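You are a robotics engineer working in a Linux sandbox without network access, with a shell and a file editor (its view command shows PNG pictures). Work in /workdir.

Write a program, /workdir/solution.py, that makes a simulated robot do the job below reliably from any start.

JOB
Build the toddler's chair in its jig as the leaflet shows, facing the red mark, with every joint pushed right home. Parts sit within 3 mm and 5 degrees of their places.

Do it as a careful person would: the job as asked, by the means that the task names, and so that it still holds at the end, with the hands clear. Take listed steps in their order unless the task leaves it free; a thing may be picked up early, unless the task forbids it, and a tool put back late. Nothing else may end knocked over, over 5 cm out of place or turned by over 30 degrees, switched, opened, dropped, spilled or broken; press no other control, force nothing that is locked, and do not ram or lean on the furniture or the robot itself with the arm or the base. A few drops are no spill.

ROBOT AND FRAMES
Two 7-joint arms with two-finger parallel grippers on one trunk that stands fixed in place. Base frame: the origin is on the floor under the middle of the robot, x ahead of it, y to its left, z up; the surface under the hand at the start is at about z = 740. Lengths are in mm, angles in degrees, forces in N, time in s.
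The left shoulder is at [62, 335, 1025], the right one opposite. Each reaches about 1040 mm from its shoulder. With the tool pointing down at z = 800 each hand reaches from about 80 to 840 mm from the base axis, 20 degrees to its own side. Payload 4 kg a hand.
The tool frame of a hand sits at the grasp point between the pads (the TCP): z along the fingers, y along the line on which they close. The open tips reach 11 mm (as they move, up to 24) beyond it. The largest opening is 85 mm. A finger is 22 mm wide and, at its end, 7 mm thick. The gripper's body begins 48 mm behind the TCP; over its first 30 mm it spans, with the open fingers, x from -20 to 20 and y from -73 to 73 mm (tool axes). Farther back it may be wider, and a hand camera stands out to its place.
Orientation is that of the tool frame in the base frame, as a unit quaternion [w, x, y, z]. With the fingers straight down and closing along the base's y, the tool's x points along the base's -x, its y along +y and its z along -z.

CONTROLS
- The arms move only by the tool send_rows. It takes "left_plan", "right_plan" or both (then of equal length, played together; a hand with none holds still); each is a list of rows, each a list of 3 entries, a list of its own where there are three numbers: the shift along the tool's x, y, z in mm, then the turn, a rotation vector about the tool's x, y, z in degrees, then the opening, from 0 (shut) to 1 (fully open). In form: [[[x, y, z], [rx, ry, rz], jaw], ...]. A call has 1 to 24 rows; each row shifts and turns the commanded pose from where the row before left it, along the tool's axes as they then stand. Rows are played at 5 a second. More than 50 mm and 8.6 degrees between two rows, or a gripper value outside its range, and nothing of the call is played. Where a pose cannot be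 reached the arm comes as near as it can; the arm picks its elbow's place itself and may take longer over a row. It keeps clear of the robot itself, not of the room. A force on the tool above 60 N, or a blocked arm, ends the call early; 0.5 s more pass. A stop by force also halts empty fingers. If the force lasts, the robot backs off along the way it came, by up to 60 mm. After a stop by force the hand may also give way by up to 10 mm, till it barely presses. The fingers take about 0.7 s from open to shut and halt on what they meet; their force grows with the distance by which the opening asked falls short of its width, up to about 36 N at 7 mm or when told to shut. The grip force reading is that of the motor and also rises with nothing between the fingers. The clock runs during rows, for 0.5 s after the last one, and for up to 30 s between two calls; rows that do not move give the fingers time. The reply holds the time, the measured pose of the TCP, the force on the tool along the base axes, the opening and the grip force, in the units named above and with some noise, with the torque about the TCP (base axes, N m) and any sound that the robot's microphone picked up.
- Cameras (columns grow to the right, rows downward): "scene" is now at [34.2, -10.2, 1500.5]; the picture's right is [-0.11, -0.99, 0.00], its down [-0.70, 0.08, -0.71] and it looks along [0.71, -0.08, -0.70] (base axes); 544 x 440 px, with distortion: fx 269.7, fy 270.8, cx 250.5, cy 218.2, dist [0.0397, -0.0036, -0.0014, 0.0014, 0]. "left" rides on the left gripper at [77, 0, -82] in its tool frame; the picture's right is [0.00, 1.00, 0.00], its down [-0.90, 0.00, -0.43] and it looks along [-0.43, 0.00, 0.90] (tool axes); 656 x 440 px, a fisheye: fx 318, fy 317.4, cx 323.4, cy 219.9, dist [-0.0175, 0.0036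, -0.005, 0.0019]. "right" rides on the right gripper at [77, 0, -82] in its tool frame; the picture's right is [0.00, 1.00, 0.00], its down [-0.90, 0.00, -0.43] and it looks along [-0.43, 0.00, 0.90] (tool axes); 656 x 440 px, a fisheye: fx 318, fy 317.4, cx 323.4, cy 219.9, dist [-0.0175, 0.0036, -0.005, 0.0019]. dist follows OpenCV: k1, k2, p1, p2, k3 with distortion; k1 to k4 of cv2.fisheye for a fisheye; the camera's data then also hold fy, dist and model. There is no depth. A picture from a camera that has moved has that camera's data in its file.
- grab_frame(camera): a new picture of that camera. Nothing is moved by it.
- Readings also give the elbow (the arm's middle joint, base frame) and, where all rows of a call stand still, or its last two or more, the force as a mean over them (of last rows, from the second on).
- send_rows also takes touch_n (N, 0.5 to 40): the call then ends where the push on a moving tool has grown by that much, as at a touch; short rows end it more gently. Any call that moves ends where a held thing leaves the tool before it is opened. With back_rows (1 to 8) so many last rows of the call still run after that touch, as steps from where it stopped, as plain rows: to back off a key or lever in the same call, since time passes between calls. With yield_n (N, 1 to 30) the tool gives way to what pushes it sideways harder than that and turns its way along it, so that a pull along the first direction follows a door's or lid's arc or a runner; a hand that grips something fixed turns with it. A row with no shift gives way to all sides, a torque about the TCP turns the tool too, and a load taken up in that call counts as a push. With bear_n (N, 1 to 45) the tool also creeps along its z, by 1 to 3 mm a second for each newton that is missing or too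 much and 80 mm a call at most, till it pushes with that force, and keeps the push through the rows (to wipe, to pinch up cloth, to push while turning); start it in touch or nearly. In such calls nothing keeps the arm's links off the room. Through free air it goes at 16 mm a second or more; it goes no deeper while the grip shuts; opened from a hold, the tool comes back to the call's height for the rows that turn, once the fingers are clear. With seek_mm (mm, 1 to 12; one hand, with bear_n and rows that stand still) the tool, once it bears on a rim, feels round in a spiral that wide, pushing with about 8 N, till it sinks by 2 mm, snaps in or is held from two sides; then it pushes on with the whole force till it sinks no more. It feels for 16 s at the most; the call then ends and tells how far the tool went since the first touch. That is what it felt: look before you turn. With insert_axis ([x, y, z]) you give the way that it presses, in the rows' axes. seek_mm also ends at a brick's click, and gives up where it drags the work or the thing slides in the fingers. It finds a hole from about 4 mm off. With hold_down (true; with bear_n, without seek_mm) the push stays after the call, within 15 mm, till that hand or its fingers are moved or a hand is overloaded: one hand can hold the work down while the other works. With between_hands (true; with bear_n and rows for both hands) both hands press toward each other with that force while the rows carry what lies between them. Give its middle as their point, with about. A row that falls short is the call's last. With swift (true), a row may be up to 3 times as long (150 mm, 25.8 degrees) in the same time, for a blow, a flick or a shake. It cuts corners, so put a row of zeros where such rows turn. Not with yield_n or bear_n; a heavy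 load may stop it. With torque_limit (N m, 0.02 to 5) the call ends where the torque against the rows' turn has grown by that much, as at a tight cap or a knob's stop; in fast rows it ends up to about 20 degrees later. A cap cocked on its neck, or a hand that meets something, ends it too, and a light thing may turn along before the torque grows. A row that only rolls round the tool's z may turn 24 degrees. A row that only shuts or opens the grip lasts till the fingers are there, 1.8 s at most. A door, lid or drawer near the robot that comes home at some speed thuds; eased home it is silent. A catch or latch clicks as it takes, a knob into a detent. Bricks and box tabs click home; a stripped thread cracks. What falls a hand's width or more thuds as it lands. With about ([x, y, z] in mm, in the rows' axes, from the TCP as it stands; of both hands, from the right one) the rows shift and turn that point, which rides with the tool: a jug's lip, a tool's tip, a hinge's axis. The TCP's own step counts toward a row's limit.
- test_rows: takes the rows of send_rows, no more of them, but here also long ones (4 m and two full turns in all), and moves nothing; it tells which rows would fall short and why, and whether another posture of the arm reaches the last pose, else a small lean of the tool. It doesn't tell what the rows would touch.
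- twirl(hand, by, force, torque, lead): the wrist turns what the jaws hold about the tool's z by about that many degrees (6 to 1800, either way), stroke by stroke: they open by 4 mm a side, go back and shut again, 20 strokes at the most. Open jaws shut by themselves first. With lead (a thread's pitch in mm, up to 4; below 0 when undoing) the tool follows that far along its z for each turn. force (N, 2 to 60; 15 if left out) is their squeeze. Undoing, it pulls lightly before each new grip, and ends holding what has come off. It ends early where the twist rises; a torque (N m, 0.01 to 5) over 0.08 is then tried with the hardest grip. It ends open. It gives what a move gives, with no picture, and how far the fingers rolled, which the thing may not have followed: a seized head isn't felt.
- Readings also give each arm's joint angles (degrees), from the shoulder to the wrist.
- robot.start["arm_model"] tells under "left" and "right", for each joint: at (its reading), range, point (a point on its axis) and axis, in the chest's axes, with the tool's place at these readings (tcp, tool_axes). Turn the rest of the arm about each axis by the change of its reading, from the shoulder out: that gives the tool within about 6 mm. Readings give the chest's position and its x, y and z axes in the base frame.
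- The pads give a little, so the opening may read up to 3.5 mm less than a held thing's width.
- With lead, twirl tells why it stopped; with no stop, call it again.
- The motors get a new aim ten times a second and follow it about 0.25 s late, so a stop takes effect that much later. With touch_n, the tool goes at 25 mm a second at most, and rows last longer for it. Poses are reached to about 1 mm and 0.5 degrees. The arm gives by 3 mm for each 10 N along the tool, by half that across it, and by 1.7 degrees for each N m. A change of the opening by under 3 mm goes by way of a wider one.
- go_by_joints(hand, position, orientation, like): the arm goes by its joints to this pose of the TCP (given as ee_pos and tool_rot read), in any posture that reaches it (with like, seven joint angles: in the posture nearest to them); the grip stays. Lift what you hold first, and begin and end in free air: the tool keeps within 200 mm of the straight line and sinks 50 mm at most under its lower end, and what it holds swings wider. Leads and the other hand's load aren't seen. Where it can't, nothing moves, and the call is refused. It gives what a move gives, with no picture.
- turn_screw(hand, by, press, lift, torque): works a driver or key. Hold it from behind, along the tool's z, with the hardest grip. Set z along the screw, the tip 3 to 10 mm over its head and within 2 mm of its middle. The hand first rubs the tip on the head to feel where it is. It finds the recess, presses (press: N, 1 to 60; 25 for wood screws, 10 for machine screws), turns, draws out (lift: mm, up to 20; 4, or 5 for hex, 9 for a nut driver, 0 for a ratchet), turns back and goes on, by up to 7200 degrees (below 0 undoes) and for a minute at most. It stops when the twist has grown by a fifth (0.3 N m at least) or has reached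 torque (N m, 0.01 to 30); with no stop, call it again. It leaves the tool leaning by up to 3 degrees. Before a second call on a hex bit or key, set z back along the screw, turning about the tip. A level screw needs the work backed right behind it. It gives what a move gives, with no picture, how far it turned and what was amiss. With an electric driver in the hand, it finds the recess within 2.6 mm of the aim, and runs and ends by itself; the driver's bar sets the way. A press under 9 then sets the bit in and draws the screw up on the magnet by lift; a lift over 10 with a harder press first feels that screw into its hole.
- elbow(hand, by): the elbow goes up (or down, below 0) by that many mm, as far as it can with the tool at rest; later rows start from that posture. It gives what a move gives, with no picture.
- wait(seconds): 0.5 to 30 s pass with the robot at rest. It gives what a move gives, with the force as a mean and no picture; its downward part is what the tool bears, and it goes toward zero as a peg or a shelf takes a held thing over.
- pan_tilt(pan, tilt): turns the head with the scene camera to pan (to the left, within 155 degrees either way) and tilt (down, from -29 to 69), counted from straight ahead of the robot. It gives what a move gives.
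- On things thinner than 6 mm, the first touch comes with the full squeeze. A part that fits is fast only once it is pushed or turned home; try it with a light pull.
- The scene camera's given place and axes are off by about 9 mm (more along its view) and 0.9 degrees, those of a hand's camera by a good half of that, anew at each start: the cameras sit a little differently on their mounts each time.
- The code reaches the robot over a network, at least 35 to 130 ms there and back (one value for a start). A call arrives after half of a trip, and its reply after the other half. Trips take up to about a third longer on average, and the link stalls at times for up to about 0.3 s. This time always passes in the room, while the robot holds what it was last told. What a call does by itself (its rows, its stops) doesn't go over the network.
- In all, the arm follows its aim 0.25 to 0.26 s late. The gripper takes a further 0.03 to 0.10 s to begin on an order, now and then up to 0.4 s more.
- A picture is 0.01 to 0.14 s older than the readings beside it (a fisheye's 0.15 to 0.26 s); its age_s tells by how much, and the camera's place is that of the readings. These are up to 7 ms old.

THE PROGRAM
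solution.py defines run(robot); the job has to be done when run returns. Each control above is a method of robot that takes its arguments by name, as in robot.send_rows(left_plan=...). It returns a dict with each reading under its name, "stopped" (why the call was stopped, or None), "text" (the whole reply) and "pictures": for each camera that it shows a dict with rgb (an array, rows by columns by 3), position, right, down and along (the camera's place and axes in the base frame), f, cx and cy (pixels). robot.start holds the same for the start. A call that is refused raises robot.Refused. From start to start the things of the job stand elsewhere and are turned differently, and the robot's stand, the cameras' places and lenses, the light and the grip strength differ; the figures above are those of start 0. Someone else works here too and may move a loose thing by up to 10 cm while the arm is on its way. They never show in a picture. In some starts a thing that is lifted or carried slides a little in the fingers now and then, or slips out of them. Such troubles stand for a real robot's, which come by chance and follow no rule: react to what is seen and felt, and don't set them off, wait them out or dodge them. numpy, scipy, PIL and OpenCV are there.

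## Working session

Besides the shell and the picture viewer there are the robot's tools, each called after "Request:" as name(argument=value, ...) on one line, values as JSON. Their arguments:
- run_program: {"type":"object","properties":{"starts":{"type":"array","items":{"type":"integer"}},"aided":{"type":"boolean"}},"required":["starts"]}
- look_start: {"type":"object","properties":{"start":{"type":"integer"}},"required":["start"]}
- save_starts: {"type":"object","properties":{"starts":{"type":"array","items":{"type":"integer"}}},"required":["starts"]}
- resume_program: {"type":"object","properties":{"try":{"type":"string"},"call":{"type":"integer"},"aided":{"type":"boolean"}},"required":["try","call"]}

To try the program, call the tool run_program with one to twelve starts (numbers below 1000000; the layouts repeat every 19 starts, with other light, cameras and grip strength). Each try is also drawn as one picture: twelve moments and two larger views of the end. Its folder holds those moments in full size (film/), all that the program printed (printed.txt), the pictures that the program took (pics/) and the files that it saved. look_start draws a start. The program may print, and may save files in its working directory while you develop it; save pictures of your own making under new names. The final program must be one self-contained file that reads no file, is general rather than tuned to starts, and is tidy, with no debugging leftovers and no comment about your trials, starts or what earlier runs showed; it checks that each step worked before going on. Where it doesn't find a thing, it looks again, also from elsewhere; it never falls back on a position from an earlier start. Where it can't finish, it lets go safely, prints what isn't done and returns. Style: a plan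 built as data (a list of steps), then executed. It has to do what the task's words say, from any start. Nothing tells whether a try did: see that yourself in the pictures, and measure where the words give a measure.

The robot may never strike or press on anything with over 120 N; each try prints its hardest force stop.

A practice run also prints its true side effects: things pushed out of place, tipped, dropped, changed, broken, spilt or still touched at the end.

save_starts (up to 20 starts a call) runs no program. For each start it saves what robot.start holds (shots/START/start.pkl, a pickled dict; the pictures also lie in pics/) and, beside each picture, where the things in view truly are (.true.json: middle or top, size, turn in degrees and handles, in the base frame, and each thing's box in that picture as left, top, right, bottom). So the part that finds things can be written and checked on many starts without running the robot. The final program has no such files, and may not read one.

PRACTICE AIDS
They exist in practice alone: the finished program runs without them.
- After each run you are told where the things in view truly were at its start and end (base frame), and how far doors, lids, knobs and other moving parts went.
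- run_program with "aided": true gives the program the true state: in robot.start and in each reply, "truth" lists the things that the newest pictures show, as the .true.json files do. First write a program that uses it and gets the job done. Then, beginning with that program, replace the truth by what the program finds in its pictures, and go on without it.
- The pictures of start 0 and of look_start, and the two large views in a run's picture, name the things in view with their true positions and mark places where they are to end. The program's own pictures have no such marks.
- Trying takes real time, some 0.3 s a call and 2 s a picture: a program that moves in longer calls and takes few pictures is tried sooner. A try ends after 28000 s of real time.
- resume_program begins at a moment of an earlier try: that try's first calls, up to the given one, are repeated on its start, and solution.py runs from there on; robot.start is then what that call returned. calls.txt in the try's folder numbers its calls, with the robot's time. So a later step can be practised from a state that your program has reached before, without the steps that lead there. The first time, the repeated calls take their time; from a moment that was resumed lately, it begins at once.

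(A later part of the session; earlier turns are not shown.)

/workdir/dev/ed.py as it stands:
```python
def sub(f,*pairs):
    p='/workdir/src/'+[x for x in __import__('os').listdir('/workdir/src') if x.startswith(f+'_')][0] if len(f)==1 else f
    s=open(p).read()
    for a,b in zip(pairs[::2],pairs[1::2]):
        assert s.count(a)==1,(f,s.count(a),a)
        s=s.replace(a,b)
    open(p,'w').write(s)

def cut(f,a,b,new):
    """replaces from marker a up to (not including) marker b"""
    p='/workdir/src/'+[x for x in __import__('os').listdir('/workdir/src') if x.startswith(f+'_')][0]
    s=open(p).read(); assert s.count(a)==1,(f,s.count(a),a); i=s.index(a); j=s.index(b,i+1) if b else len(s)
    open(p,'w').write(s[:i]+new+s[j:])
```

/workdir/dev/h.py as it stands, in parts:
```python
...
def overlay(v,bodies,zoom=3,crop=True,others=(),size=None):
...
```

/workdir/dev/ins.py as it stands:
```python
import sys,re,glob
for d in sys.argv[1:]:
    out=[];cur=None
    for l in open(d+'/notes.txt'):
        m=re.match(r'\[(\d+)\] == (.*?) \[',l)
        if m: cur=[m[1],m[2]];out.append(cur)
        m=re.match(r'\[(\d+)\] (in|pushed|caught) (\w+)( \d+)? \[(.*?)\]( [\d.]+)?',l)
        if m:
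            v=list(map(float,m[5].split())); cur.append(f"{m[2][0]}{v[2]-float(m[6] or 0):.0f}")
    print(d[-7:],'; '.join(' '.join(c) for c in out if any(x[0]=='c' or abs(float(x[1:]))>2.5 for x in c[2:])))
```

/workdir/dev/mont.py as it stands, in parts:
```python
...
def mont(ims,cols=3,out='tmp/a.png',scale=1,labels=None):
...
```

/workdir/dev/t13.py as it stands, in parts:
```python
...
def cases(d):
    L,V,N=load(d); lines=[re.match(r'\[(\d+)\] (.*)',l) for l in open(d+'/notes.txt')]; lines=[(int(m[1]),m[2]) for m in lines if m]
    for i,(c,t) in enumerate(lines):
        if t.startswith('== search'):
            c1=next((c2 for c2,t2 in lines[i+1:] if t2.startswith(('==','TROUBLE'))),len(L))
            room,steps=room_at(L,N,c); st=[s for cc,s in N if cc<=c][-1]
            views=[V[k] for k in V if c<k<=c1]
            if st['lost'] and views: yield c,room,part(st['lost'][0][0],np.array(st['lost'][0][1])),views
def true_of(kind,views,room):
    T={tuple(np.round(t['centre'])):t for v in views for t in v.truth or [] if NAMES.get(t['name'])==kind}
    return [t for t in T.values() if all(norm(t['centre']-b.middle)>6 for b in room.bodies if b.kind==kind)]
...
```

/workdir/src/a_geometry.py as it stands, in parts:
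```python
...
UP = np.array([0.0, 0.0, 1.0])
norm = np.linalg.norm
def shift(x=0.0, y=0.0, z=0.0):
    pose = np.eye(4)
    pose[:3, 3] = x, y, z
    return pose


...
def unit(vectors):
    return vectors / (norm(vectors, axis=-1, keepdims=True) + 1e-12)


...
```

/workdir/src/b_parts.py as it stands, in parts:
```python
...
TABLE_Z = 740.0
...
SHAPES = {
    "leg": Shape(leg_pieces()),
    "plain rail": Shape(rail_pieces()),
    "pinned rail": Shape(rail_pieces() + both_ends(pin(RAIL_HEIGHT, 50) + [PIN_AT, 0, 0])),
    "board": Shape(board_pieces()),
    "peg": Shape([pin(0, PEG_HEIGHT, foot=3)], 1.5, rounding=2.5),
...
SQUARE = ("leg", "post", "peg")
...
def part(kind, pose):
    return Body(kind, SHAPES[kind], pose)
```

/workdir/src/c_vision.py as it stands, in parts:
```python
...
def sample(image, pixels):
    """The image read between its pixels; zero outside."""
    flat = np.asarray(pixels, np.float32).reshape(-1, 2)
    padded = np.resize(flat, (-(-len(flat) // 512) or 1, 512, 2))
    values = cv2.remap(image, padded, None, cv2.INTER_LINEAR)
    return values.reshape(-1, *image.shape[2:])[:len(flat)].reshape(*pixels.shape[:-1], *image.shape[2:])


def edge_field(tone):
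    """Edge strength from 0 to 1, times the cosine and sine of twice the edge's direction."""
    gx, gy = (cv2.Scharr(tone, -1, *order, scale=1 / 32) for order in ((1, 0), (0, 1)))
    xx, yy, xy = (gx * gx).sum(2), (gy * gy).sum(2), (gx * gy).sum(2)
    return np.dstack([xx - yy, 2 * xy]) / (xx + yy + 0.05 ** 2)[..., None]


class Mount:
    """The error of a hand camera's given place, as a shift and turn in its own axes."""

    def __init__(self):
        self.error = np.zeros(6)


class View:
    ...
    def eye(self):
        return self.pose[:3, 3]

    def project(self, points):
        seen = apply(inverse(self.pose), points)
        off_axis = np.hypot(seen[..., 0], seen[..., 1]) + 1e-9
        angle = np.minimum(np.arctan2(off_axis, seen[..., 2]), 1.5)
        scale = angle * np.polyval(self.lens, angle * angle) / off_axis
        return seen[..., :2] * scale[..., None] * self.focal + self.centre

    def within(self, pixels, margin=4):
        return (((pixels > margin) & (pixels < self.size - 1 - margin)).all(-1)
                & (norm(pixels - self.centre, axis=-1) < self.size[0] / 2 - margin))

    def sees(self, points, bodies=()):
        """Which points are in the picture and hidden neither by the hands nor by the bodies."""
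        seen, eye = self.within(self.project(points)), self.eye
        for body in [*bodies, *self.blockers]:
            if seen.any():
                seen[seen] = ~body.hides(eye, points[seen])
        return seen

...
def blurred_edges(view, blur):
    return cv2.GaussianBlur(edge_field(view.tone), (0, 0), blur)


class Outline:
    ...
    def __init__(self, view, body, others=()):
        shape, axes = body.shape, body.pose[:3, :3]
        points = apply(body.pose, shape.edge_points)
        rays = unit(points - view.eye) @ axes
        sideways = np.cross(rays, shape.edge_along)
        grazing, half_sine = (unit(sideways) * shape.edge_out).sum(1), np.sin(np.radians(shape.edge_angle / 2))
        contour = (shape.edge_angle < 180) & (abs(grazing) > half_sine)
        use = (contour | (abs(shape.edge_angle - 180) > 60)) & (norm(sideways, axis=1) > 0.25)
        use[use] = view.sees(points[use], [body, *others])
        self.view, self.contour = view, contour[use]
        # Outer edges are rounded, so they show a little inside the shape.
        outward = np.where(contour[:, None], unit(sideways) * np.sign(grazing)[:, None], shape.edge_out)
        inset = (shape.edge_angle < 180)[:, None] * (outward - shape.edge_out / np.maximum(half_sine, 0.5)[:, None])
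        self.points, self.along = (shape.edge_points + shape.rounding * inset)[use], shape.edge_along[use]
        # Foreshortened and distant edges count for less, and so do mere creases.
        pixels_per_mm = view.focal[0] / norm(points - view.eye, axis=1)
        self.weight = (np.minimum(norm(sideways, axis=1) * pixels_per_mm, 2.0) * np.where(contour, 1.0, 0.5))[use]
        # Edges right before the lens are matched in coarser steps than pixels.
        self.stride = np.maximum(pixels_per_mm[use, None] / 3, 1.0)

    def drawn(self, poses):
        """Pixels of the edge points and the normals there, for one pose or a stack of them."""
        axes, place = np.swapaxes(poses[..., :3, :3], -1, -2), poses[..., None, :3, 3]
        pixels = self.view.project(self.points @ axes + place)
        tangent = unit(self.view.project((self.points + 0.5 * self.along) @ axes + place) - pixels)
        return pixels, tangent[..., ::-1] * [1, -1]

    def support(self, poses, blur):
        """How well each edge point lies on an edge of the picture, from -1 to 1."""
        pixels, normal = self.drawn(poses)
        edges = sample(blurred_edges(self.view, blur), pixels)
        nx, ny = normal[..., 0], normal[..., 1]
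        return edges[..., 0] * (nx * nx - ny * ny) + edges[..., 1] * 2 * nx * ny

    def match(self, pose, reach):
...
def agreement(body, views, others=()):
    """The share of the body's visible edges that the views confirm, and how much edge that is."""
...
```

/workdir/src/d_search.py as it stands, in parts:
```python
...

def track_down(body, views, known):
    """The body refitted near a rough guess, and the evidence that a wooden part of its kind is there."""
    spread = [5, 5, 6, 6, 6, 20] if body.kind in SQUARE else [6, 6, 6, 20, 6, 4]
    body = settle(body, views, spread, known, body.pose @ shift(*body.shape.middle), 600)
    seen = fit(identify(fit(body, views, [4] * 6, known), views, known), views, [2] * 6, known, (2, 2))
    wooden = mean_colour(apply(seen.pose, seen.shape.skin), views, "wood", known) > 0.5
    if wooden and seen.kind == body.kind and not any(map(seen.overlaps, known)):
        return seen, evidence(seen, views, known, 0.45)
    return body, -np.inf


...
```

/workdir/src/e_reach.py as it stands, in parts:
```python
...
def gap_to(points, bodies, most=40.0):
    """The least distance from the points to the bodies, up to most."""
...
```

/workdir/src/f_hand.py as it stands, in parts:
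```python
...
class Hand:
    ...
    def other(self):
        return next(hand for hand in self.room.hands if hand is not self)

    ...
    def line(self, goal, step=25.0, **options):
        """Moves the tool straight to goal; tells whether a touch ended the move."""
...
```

```bash
cd /workdir; tail -qn1 runs/023*/notes.txt; grep -h CAUGHT runs/023*/notes.txt; python dev/ins.py runs/023*; for s in 7 10 11 12 13 15; do echo "-- $s"; egrep "let fall|FOUND|BAD|slipped" runs/023_start$s/notes.txt | awk '/let fall/{f=$0;next} /slipped/{ if(f) print f; else print $0; f="";next} {print}' | cut -c1-130; done
```

```text
real 2077 {'go_by_joints': 655, 'wait': 90, 'grab_frame': 175, 'send_rows': 197} cpu 688 MB 573
real 1421 {'go_by_joints': 426, 'wait': 60, 'grab_frame': 129, 'send_rows': 91} cpu 421 MB 560
real 1197 {'go_by_joints': 382, 'wait': 56, 'grab_frame': 110, 'send_rows': 68} cpu 327 MB 550
real 1743 {'go_by_joints': 575, 'wait': 69, 'grab_frame': 153, 'send_rows': 145} cpu 479 MB 512
real 1308 {'go_by_joints': 486, 'wait': 75, 'grab_frame': 135, 'send_rows': 190} cpu 241 MB 572
real 1373 {'go_by_joints': 363, 'wait': 47, 'grab_frame': 88, 'send_rows': 115} cpu 457 MB 574
start10 279 left rail i34 i1
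start11 141 front right leg i14 i1
start12 
start13 227 back right leg i-9; 456 front left leg i15 i14 i15 i15 i15 i14 i0
start15 
_start7 
-- 7
[148] let fall plain rail [ 501.1 -128.4  945.9]
[158] FOUND plain rail [ 502.1 -127.9  757.4] [   1.     0.5 -188.5] lean 0 [0.82, 432.0] true [-0.1 -0.1 -0.4] tilt 0
[172] let fall plain rail [587.4   3.8 942.6]
[185] FOUND plain rail [508.9   4.8 767.3] [ -78.6    1.  -175.3] lean 88 [0.75, 652.1] true [ 0.1 -0.8 -0.3] tilt 90
[217] let fall plain rail [ 576.4 -177.4  873.1]
[230] FOUND plain rail [ 576.5 -178.3  757.8] [   0.1   -0.8 -115.3] lean 1 [0.8, 569.43] true [-0.5  0.3 -0.8] tilt 0
[242] let fall plain rail [641.3   3.1 950.2]
[255] FOUND plain rail [ 817.1 -105.9  748.7] [ 175.8 -109.  -201.5] lean 91 [0.75, 553.71] true [-0.1 -0.1  0.3] tilt 90
[273] let fall plain rail [696.    8.1 914. ]
[286] FOUND plain rail [686.8 -24.7 771.9] [  -9.2  -32.8 -142.2] lean 72 [0.76, 628.37] true [ 0.2  0.7 -0.9] tilt 73
[298] let fall plain rail [728.4 -48.1 912.6]
[312] FOUND plain rail [708.4  -9.1 767. ] [ -20.    39.  -145.6] lean 126 [0.81, 635.25] true [0.6 0.1 0. ] tilt 54
[351] FOUND plain rail [ 818.6 -106.6  749.3] [ 1.5 -0.7  0.5] lean 91 [0.79, 646.24] true [ 0.4 -0.4 -0.3] tilt 90
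[363] FOUND plain rail [ 818.3 -106.8  749.5] [-0.3 -0.2  0.2] lean 90 [0.77, 651.32] true [ 0.7 -0.2 -0.5] tilt 90
-- 10
[103] let fall leg [ 540.1 -517.9  860.4]
[118] FOUND leg [ 540.2 -517.4  805.7] [  0.2   0.5 -54.7] lean 0 [0.75, 453.02] true [-0.2  0.4 -0.7] tilt 0
[215] let fall pinned rail [ 685.3 -275.6  871.3]
[228] FOUND pinned rail [ 651.8 -281.7  749.7] [ -33.5   -6.1 -121.6] lean 88 [0.81, 738.0] true [ 0.2 -0.3 -0.7] tilt 90
[228] FOUND pinned rail [ 595.  -265.1  749.5] [-28.5   3.6 -15.5] lean 88 [0.69, 701.66] true [ 0.  -0.9 -0.5] tilt 90
[242] let fall pinned rail [ 595.7 -264.3  794.7]
[256] FOUND pinned rail [ 604.9 -265.8  749.3] [  9.3  -1.5 -45.5] lean 89 [0.77, 722.03] true [ 0.1 -0.2 -0.3] tilt 90
[256] FOUND pinned rail [ 662.7 -282.6  749.4] [10.8 -0.9 -0.3] lean 91 [0.72, 735.39] true [ 0.3 -0.4 -0.4] tilt 90
[264] BAD GRIP True 57.9 [-1.8  0.7 11.7 -0.1  0.1 -0. ]
[279] FOUND pinned rail [ 549.9 -250.3  749.9] [-54.6  15.8   0.6] lean 88 [0.77, 737.31] true [ 0.1 -0.7 -0.9] tilt 90
[456] let fall board [509.3 158.3 953.2]
-- 11
[84] let fall leg [ 584.9 -349.5  928.4]
[97] FOUND leg [ 688.9 -276.4  763.3] [ 104.    73.1 -165.1] lean 88 [0.79, 523.1] true [ 0.1 -0.6 -1.3] tilt 88
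[220] let fall plain rail [488.7 -20.5 940.8]
-- 12
[125] let fall leg [ 510.6 -326.5  925.8]
[233] FOUND leg [ 746.3 -197.4  791.6] [ 235.7  129.2 -134.2] lean 91 [0.55, 555.05] true [-121.3  206.4   31.4] tilt 0
[243] BAD GRIP False 0.0 [ 0.6  1.1  0.6 -0.1  0.2 -0. ]
[260] FOUND leg [ 710.1 -195.5  810.8] [-36.8   3.7  19.2] lean 91 [0.49, 708.54] true [-85.1 204.5  12.2] tilt 0
-- 13
[63] let fall leg [645.4 150.6 875.4]
[76] FOUND leg [552.9  70.  777.1] [-92.5 -80.7 -98.3] lean 90 [0.73, 629.37] true [ 0.1 -1.  -0.1] tilt 90
[116] let fall leg [658.9 157.8 874.1]
[129] FOUND leg [766.6  88.9 759.7] [ 107.7  -68.9 -114.4] lean 90 [0.79, 652.19] true [ 0.4  0.1 -0.7] tilt 90
[165] let fall leg [ 656.6 -286.3 1017.1]
[178] FOUND leg [ 642.3 -189.2  759.5] [ -14.3   97.1 -257.6] lean 90 [0.79, 511.36] true [-0.3 -0.8 -0.5] tilt 90
[178] FOUND pinned rail [ 712.1 -156.2  749.3] [ 39.3  10.3 -15.7] lean 87 [0.75, 713.73] true [-0.1  0.2 -0.3] tilt 90
[178] FOUND pinned rail [ 579.3 -159.3  765.5] [-29.9   7.9   0.5] lean 0 [0.76, 591.21] true [-0.3 -0.7 -0.5] tilt 0
[189] let fall leg [728.4  89.4 935. ]
[202] FOUND leg [780.1 -12.1 759.4] [  51.7 -101.5 -175.6] lean 90 [0.74, 650.94] true [-0.1  0.1 -0.4] tilt 90
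[202] FOUND top rail [795.8 255.3 765.8] [ 7.   0.4 -0.2] lean 1 [0.83, 717.13] 
[211] TROUBLE back right leg: the leg slipped out of the fingers 
[224] FOUND leg [ 640.5 -142.6  759.8] [ -26.3   50.7 -168.2] lean 90 [0.76, 603.96] true [ 0.5 -0.4 -0.8] tilt 90
[271] FOUND leg [732.9   7.4 781.4] [ 58.2  -3.  -40.7] lean 67 [0.77, 664.55] true [ 0.1 -0.4  0.6] tilt 68
[345] let fall leg [805.6 -16.2 966.6]
[358] FOUND leg [730.4 -80.2 773.7] [ -75.2  -64.  -192.9] lean 99 [0.74, 656.64] true [ 0.6  0.2 -0.7] tilt 99
[368] BAD GRIP False 14.7 [-0.6  0.6 -0.4 -0.1 -0.1  0.2]
[385] FOUND leg [ 760.3 -103.4  764.6] [ 29.9 -23.7  -9.1] lean 90 [0.79, 687.82] true [-0.3  0.4  0.4] tilt 90
[399] let fall leg [ 611.4 -222.   894.4]
[412] FOUND leg [ 738.9 -280.5  759.5] [ 127.5  -58.5 -134.9] lean 90 [0.74, 540.74] true [ 0.1 -0.5 -0.5] tilt 90
[412] FOUND pinned rail [ 573.9 -159.7  765. ] [-5.3 -0.4 -0.4] lean 0 [0.73, 634.87] true [ 0.1 -0.3 -0. ] tilt 0
[424] let fall leg [ 719.4 -117.2  935. ]
[437] FOUND leg [ 770.7 -100.5  758.5] [  51.3   16.7 -176.5] lean 90 [0.77, 551.66] true [ 0.3 -0.5  0.5] tilt 90
[456] FOUND pinned rail [ 710.9 -153.4  749.7] [-1.2  2.8  0.3] lean 91 [0.8, 777.62] true [ 0.1 -0.6 -0.7] tilt 90
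-- 15
[103] let fall leg [ 587.3 -542.6 1021.9]
[116] FOUND leg [ 586.2 -542.   806.2] [  -1.     0.6 -215.7] lean 0 [0.7, 491.07] true [-0.2  0.  -1.2] tilt 0
[364] let fall peg [ 603.8 -327.5  973.7]
[377] FOUND peg [ 638.8 -307.5  745.3] [  35.1   20.  -228.4] lean 89 [0.57, 294.19] true [0.2 0.5 0.7] tilt 90
[390] let fall peg [604.3 -64.5 967.8]
```

```bash
cd /workdir; sed -n '/^\[227\] ==/,/^\[259/p;/^\[358\] ==/,/^\[372/p;/^\[456\] ==/,/^\[531\] TROU/p' runs/023_start13/notes.txt | cut -c1-150;  sed -n '/^\[256\] ==/,/^\[266/p' runs/023_start10/notes.txt | cut -c1-150; sed -n '/^\[48\] ==/,/== back right/p' runs/020_start18/notes.txt | cut -c1-150
```

```text
[227] == back right leg [780.4 -12.5 759.4] r s36/60 r-20,0 g4 e0
[230] seen [-0.   0.3 -0.   0.   0.  -0. ] [0.75, 305.34]
[236] rolled 40.3 38.6
[244] held 38.6 [-2.6 -0.1 -1.3  0.   1.3  0. ] [0.24, 0.24, 0.3, 0.3] true [28.9 -0.1 10.7] tilt 24
[246] in False [-0.1  0.2 -9.3  0.1 -0.2 -0.1] 0.0 [ 0.7 -0.2 -1.2]
[252] placed [-0.2 -0.7 -0.   0.  -0.   0.1] [0.17, 0.22] true [ 58.2  -3.4 -40.1] tilt 68
[256] placed [-0.2 -0.7 -0.   0.  -0.   0. ] [0.16, 0.18] true [ 58.2  -3.4 -40.1] tilt 68
[259] placed [-0.2  1.  -0.  -0.  -0.   0.1] [0.14, 0.19] true [ 58.2  -3.4 -40.1] tilt 68
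[358] == front left leg [730.4 -80.2 773.7] l s42/60 r30,0 g6 e0
[363] seen [-0.2  0.6 -0.  -0.  -0.  -0.2] [0.65, 303.31]
[368] BAD GRIP False 14.7 [-0.6  0.6 -0.4 -0.1 -0.1  0.2]
[372] TROUBLE front left leg: the fingers did not close on the leg 
[456] == front left leg [ 770.6 -100.8  758.5] l s21/82 r-20,-25 g7 e0
[460] seen [-0.1  0.1 -0.  -0.   0.   0. ] [0.78, 234.09]
[467] rolled 41.4 39.7
[474] held 39.7 [-0.9 -6.4 -1.8  0.2  0.7 -0. ] [0.24, 0.24, 0.38, 0.48] true [-2.5  2.1  0.7] tilt 179
[478] held 39.7 [-1.  -6.5 -1.3  0.1  0.7 -0. ] [0.2, 0.21, 0.28, 0.35] true [-2.5  2.1  0.6] tilt 179
[480] in True [ 0.2  0.9 14.6 -0.3 -0.2 -0.1] 0.0 [ 0.8  0.5 -0.4]
[484] held 39.7 [-0.1  0.6 -0.4  0.5  0.2 -0. ] [0.52, 0.52, 0.52, 0.52] true [-3.   1.7  0.4] tilt 180
[488] held 39.7 [-0.   0.5 -0.4  0.4  0.2  0. ] [0.35, 0.35, 0.35, 0.35] true [-3.   1.8  0.3] tilt 180
[490] in True [ 0.3 -1.  14.4 -0.1  0.3 -0.2] 0.0 [0.1 0.4 0.3]
[494] held 39.7 [-0.2  0.6 -0.1  0.5  0.  -0. ] [0.52, 0.52, 0.52, 0.52] true [-2.9  1.7  1. ] tilt 179
[498] held 39.7 [-0.4  0.4  0.4  0.4  0.1 -0. ] [0.35, 0.35, 0.35, 0.35] true [-2.9  1.7 -0.1] tilt 179
[500] in True [-0.2 -0.4 14.9 -0.3 -0.2  0. ] 0.0 [-0.6  0.1  0.3]
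[504] held 39.7 [ 0.4  0.9 -0.5  0.7 -0.1  0. ] [0.53, 0.53, 0.53, 0.52] true [-2.6  1.6  0.8] tilt 179
[508] held 39.7 [ 0.4  0.8 -0.4  0.6 -0.1  0. ] [0.36, 0.36, 0.36, 0.36] true [-2.6  1.6  0.7] tilt 179
[510] in True [-0.5 -0.1 14.9 -0.2  0.2 -0.4] 0.0 [-0.8 -0.9 -0.6]
[514] held 39.1 [ 0.   0.9 -0.2  0.7 -0.1 -0. ] [0.54, 0.54, 0.54, 0.54] true [-2.8  2.2  0.9] tilt 178
[518] held 39.1 [-0.   0.9 -0.1  0.7 -0.   0. ] [0.37, 0.37, 0.37, 0.37] true [-1.8  2.2  0.7] tilt 178
[520] in True [-0.4 -0.4 14.9 -0.   0.  -0.1] 0.0 [ 0.  -0.4 -0.1]
[524] held 39.1 [-0.1  0.9 -0.3  0.7 -0.  -0. ] [0.54, 0.55, 0.55, 0.55] true [-1.9  1.4  0.3] tilt 177
[528] held 39.1 [-0.1  0.7 -0.2  0.5 -0.1 -0. ] [0.37, 0.37, 0.37, 0.37] true [-1.9  1.4  0.2] tilt 177
[530] in True [-0.6 -0.3 14.5 -0.2 -0.  -0.3] 0.0 [-1.2  0.7  0.4]
[531] TROUBLE front left leg: the leg does not go into its place 
[256] == left rail [ 604.9 -265.8  749.3] l s21/90 r-20,0 g2 e0
[261] seen [-0.4 -0.4 -0.  -0.  -0.  -0.1] [0.75, 305.87]
[264] BAD GRIP True 57.9 [-1.8  0.7 11.7 -0.1  0.1 -0. ]
[266] TROUBLE left rail: the fingers did not close on the pinned rail 
[48] == back left leg [ 405.6 -218.   805. ] r s8/7 r0,0 g0 e0
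[52] seen [-0.3 -0.7  0.   0.  -0.  -0.1] [0.67, 277.69]
[61] held 38.1 [-0.5  0.2  0.3  0.1  0.3 -0.1] [0.6, 0.6, 0.61, 0.61] true [-0.  -0.5  0. ] tilt 0
[63] in True [ 0.4 -0.6 11.8  0.1 -0.1  0.2] 0.0 [ 0.  -0.7 -1.9]
[71] held 38.1 [-0.1 -0.1  0.1  0.   0.1 -0.1] [0.61, 0.61, 0.6, 0.61] true [ 0.  -0.2 -0.4] tilt 0
[75] in True [ 0.1  0.8 14.3  0.6  0.   0.2] 0.0 [-0.2 -0.7  0.7]
[83] held 38.1 [-0.4  0.1  0.2  0.   0.2 -0. ] [0.61, 0.62, 0.62, 0.62] true [ 0.1 -0.2 -0.3] tilt 0
[85] in True [-0.5  0.3 13.5 -0.1  0.1  0.1] 0.0 [-0.8  0.1 -1.2]
[93] held 38.1 [ 0.2  0.3 -0.   0.1 -0.1 -0.1] [0.61, 0.61, 0.61, 0.61] true [-0.4 -0.2 -0.8] tilt 0
[95] in True [ 0.   0.4 14.1 -0.1 -0.2 -0. ] 0.0 [ 0.2 -1.  -0.6]
[103] held 38.1 [-2.4 -0.2  0.6 -0.   1.3 -0. ] [0.63, 0.63, 0.63, 0.63] true [ 0.5 -0.3 -1.2] tilt 2
[105] in True [ 0.6  0.3 15.  -0.1 -0.   0. ] 0.0 [-1.2 -0.2  0.8]
[113] held 38.1 [-0.3 -0.  -0.2 -0.   0.2 -0. ] [0.63, 0.63, 0.63, 0.63] true [-0.3  0.5  0.1] tilt 2
[115] in True [0.3 1.2 0.7 0.1 0.1 0.2] 0.0 [-0.7  1.   0.6]
[121] placed [ 0.7 -0.7  0.2 -0.   0.   0.2] [0.65, 0.7] true [ 0.3 -0.2  0.2] tilt 0
[121] == back right leg [ 447.3 -427.5  805. ] r s0/0 r0,0 g0 e0
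```

```bash
cd /workdir; export OMP_NUM_THREADS=1; python -c "import cv2;print(cv2.__version__, cv2.createLineSegmentDetector())"; cat > tmp/e.py <<'E'
exec(open('/workdir/dev/ed.py').read())
sub('c','''    def within(self, pixels, margin=4):''','''    def rays(self, pixels):
        seen = (pixels - self.centre) / self.focal
        angle = radius = norm(seen, axis=-1, keepdims=True)
        for _ in range(3):
            angle = radius / np.polyval(self.lens, angle * angle)
        return np.concatenate([unit(seen) * np.sin(angle), np.cos(angle)], -1) @ self.pose[:3, :3].T

    def draw(self, points, along):
        """Pixels of points on edges that run as along says, and the edges' normals there."""
        pixels = self.project(points)
        return pixels, unit(self.project(points + 0.5 * along) - pixels)[..., ::-1] * [1, -1]

    def within(self, pixels, margin=4):''',
'''        pixels = self.view.project(self.points @ axes + place)
        tangent = unit(self.view.project((self.points + 0.5 * self.along) @ axes + place) - pixels)
        return pixels, tangent[..., ::-1] * [1, -1]
''','''        return self.view.draw(self.points @ axes + place, self.along @ axes)
''','''        """How well each edge point lies on an edge of the picture, from -1 to 1."""
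        pixels, normal = self.drawn(poses)
        edges = sample(blurred_edges(self.view, blur), pixels)
        nx, ny = normal[..., 0], normal[..., 1]
        return edges[..., 0] * (nx * nx - ny * ny) + edges[..., 1] * 2 * nx * ny
''','''        return on_edges(blurred_edges(self.view, blur), *self.drawn(poses))
''','''class Mount:''','''def on_edges(field, pixels, normal):
    """How well pixels with these normals lie on the edges of an edge field, from -1 to 1."""
    edges, nx, ny = sample(field, pixels), normal[..., 0], normal[..., 1]
    return edges[..., 0] * (nx * nx - ny * ny) + edges[..., 1] * 2 * nx * ny


class Mount:''')
sub('d','''def track_down(''','''class Clues:
    """The edges in several views that no known body explains."""

    def __init__(self, views, known):
        self.views, self.known, self.fields, self.strokes = views, known, {}, {}
        for view in views:
            fresh = view.clear * (cv2.dilate(view.wood, np.ones((7, 7))) > 0.6)
            for outline in (Outline(view, body, known) for body in known if body.kind != "wall"):
                pixels, normal = outline.drawn(outline.pose)
                ends = pixels[:, None] + normal[:, None, ::-1] * [[2, -2], [-2, 2]]
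                cv2.polylines(fresh, np.round(ends).astype(np.int32), False, 0.1, 3)
            self.fields[view] = cv2.GaussianBlur(edge_field(view.tone) * fresh[..., None], (0, 0), 1.5)
            layers = [cv2.normalize(layer, None, 0, 255, cv2.NORM_MINMAX, cv2.CV_8U) for layer in cv2.split(view.tone)[:2]]
            ends = np.vstack([cv2.createLineSegmentDetector().detect(layer)[0] for layer in layers]).reshape(-1, 2, 2)
            length = norm(ends[:, 1] - ends[:, 0], axis=1) * (sample(fresh, np.linspace(ends[:, 0], ends[:, 1], 9)).mean(0) - 0.3)
            self.strokes[view] = view.rays(ends[np.argsort(-length)[:min(80, (length > 6).sum())]])

    def support(self, views, points, along):
        return np.array([on_edges(self.fields[view], *view.draw(points, along)) for view in views])

    def crossings(self, one, other):
        """The ends of the lines in space that a stroke in one view and a stroke in the other could both show."""
        rays, others = self.strokes[one], self.strokes[other]
        planes, own = (unit(np.cross(ends[:, 0], ends[:, 1])) for ends in (others, rays))
        depth = planes @ (other.eye - one.eye) / (rays @ planes.T + 1e-9)
        ends = one.eye + np.moveaxis(depth, 2, 0)[..., None] * rays
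        off_middle = norm(unit(ends.mean(2) - other.eye) - unit(others.mean(1))[:, None], axis=2)
        overlap = off_middle < 0.7 * norm(others[:, :1] - others[:, 1:], axis=2)
        in_room = ((ends[..., 2] > TABLE_Z - 3) & (ends[..., 2] < TABLE_Z + 320)).all(2)
        length = norm(ends[:, :, 1] - ends[:, :, 0], axis=2)
        return ends[overlap & in_room & (length < 260) & (abs(planes @ own.T) < 0.99)]

    def lines(self, count):
        """The middles and directions of the best borne out straight edges in space."""
        ends = np.vstack([self.crossings(*pair) for pair in itertools.permutations(self.views, 2)])
        ends = ends[ends[:, :, 2].mean(1) > TABLE_Z + 4]
        points, along = np.linspace(ends[:, 0], ends[:, 1], 7, axis=1), unit(ends[:, 1:] - ends[:, :1])
        support = np.sort(self.support(self.views, points, along).mean(2), axis=0)[-4:]
        merit = support[:-1].sum(0) * norm(ends[:, 1] - ends[:, 0], axis=1) ** 0.3
        chosen = []
        for i in np.argsort(-merit)[:40 * count]:
            middle = points[i, 3]
            new = all(norm(middle - other) > 40 or norm(np.cross(middle - other, way)) > 6 for other, way in chosen)
            if len(chosen) < count and new and gap_to(points[i, 3:4], self.known, 5) > 3:
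                chosen.append((middle, along[i, 0]))
        return chosen

    def guesses(self, kind, count, tries=900):
        """Places for a part in any attitude, each with one of its long edges on such a line; the best first."""
        shape, chance, axis = SHAPES[kind], np.random.default_rng(3), UP if kind in SQUARE else np.eye(3)[0]
        anchors = shape.edge_points[(abs(shape.edge_along @ axis) > 0.99) & (shape.edge_angle < 110)]
        sharp = np.flatnonzero(shape.edge_angle < 140)
        marks, found = chance.choice(sharp, 70), []
        for middle, way in self.lines(3 * count):
            onto = Rotation.concatenate([Rotation.align_vectors([sign * way], [axis])[0] for sign in (1, -1)])
            rolls = Rotation.from_rotvec(np.outer(chance.uniform(0, 2 * np.pi, tries), way))
            axes = (rolls * onto[np.arange(tries) % 2]).inv().as_matrix()
            places = middle - chance.choice(anchors, tries)[:, None] @ axes
            views = sorted((view for view in self.views if view.sees(middle[None], self.known)[0]),
                           key=lambda view: norm(view.eye - middle))[:5]
            support = self.support(views, shape.edge_points[marks] @ axes + places, shape.edge_along[marks] @ axes)
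            if len(views) > 1:
                merits = support.mean(2).sum(0) / (len(views) + 1)
                pose = shift(*places[merits.argmax(), 0])
                pose[:3, :3] = axes[merits.argmax()].T
                found.append((merits.max(), part(kind, pose)))
        return [body for _, body in sorted(found, key=lambda guess: -guess[0])[:count]]


def track_down(''')
sub('c','self.view, self.contour = view, contour[use]','self.view, self.pose, self.contour = view, body.pose, contour[use]')
E
python tmp/e.py; cat > dev/t20.py <<'E'
__name__='x'
exec(open('dev/t13.py').read())
for d in sys.argv[1:]:
    d,_,only=d.partition(':')
    for c,room,lost,views in cases(d):
        if only and str(c) not in only.split(','): continue
        T=true_of(lost.kind,views,room)
        if not T: continue
        vs=views if os.environ.get('ALL') else views[:4]
        t=time.time(); C=Clues(vs,room.bodies); t1=time.time(); G=C.guesses(lost.kind,10); t2=time.time()
        R=[track_down(g,vs,room.bodies) for g in G]; t3=time.time()
        e=lambda b:round(min(norm(b.middle-x['centre']) for x in T))
        b,m=max(R,key=lambda r:r[1])
        print(d[5:],c,lost.kind,T[0]['tilt'],'guess',[e(g) for g in G],'->',[e(r[0]) for r in R],'best',e(b),round(max(m,-1)),round(agreement(b,vs,room.bodies)[0],2),f'{t1-t:.0f} {t2-t1:.0f} {t3-t2:.0f}s',flush=True)
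        if only:
            ims=[]
            for v in vs[:6]:
                im=overlay(v,[b],1,False,room.bodies).copy()
                for a in C.strokes[v]: p=v.project(v.eye+100*a).round().astype(int); cv2.line(im,tuple(p[0]),tuple(p[1]),(0,255,0),1)
                ims.append(im)
            mont(ims,2)
E
(python dev/t20.py runs/023_start10:103,215,456 runs/023_start11:84,220 runs/023_start12:125 runs/022_start9:307 > tmp/o1 2>&1 &  python dev/t20.py runs/022_start6 runs/022_start14 runs/023_start15:103,364,390  > tmp/o2 2>&1; wait); cat tmp/o1 tmp/o2
```

```text
4.12.0 < cv2.LineSegmentDetector 0x7fee1ce58c10>
023_start10 103 leg 0 guess [4, 7, 6, 4, 6, 4, 3, 15, 11, 8] -> [1, 1, 1, 1, 1, 1, 1, 1, 1, 1] best 1 139 0.76 0 1 4s
023_start10 215 pinned rail 90 guess [2, 2, 5, 9, 10, 12, 6, 8, 5, 4] -> [1, 1, 1, 1, 1, 1, 1, 1, 1, 1] best 1 236 0.82 1 1 4s
023_start10 456 board 94 guess [3, 5, 3, 3, 22, 33, 32, 30, 4, 11] -> [1, 1, 1, 1, 18, 32, 26, 32, 1, 5] best 1 326 0.8 1 1 5s
023_start11 84 leg 88 guess [3, 20, 5, 5, 23, 6, 6, 10, 9, 7] -> [1, 1, 1, 1, 1, 1, 1, 1, 1, 1] best 1 179 0.8 1 1 5s
023_start11 220 plain rail 66 guess [1, 2, 7, 2, 18, 3, 43, 67, 132, 16] -> [0, 0, 0, 0, 13, 0, 38, 65, 135, 0] best 0 158 0.77 1 1 3s
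023_start12 125 leg 0 guess [2, 20, 10, 16, 10, 7, 33, 446, 29, 227] -> [1, 14, 1, 6, 1, 1, 28, 453, 21, 223] best 1 122 0.66 0 1 3s
022_start9 307 board 26 guess [197, 185, 189, 159, 3, 94, 4, 79, 14, 33] -> [205, 187, 194, 167, 1, 90, 1, 78, 14, 27] best 1 312 0.74 1 1 3s
022_start6 252 board 0 guess [2, 1, 2, 3, 4, 5, 9, 5, 3, 6] -> [0, 0, 0, 0, 0, 0, 0, 0, 0, 0] best 0 294 0.77 1 1 5s
022_start6 301 board 0 guess [1, 5, 3, 3, 7, 4, 13, 1, 7, 36] -> [1, 1, 1, 1, 1, 1, 1, 1, 1, 31] best 1 156 0.63 1 1 5s
022_start6 397 peg 90 guess [463, 463, 462, 3, 3, 5, 459, 2, 17, 471] -> [469, 465, 462, 1, 1, 1, 459, 1, 1, 477] best 1 63 0.68 1 1 2s
022_start14 325 board 0 guess [2, 1, 4, 14, 1, 5, 13, 5, 4, 542] -> [1, 1, 1, 1, 1, 1, 1, 1, 1, 545] best 1 330 0.79 1 1 5s
022_start14 418 post 90 guess [2, 8, 3, 21, 8, 19, 448, 410, 27, 407] -> [2, 2, 2, 13, 2, 13, 451, 416, 19, 414] best 2 271 0.78 1 1 5s
023_start15 103 leg 0 guess [9, 3, 6, 537, 35, 15, 11, 596, 19, 70] -> [1, 1, 1, 542, 27, 1, 1, 602, 1, 68] best 1 123 0.7 0 1 3s
023_start15 364 peg 90 guess [4, 4, 4, 7, 394, 385, 383, 16, 23, 375] -> [2, 1, 0, 1, 397, 391, 376, 1, 3, 384] best 3 46 0.61 1 1 2s
023_start15 390 peg 0 guess [0, 330, 1, 3, 3, 305, 344, 320, 297, 381] -> [1, 329, 1, 0, 0, 312, 348, 325, 299, 385] best 0 118 0.74 1 1 2s
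```

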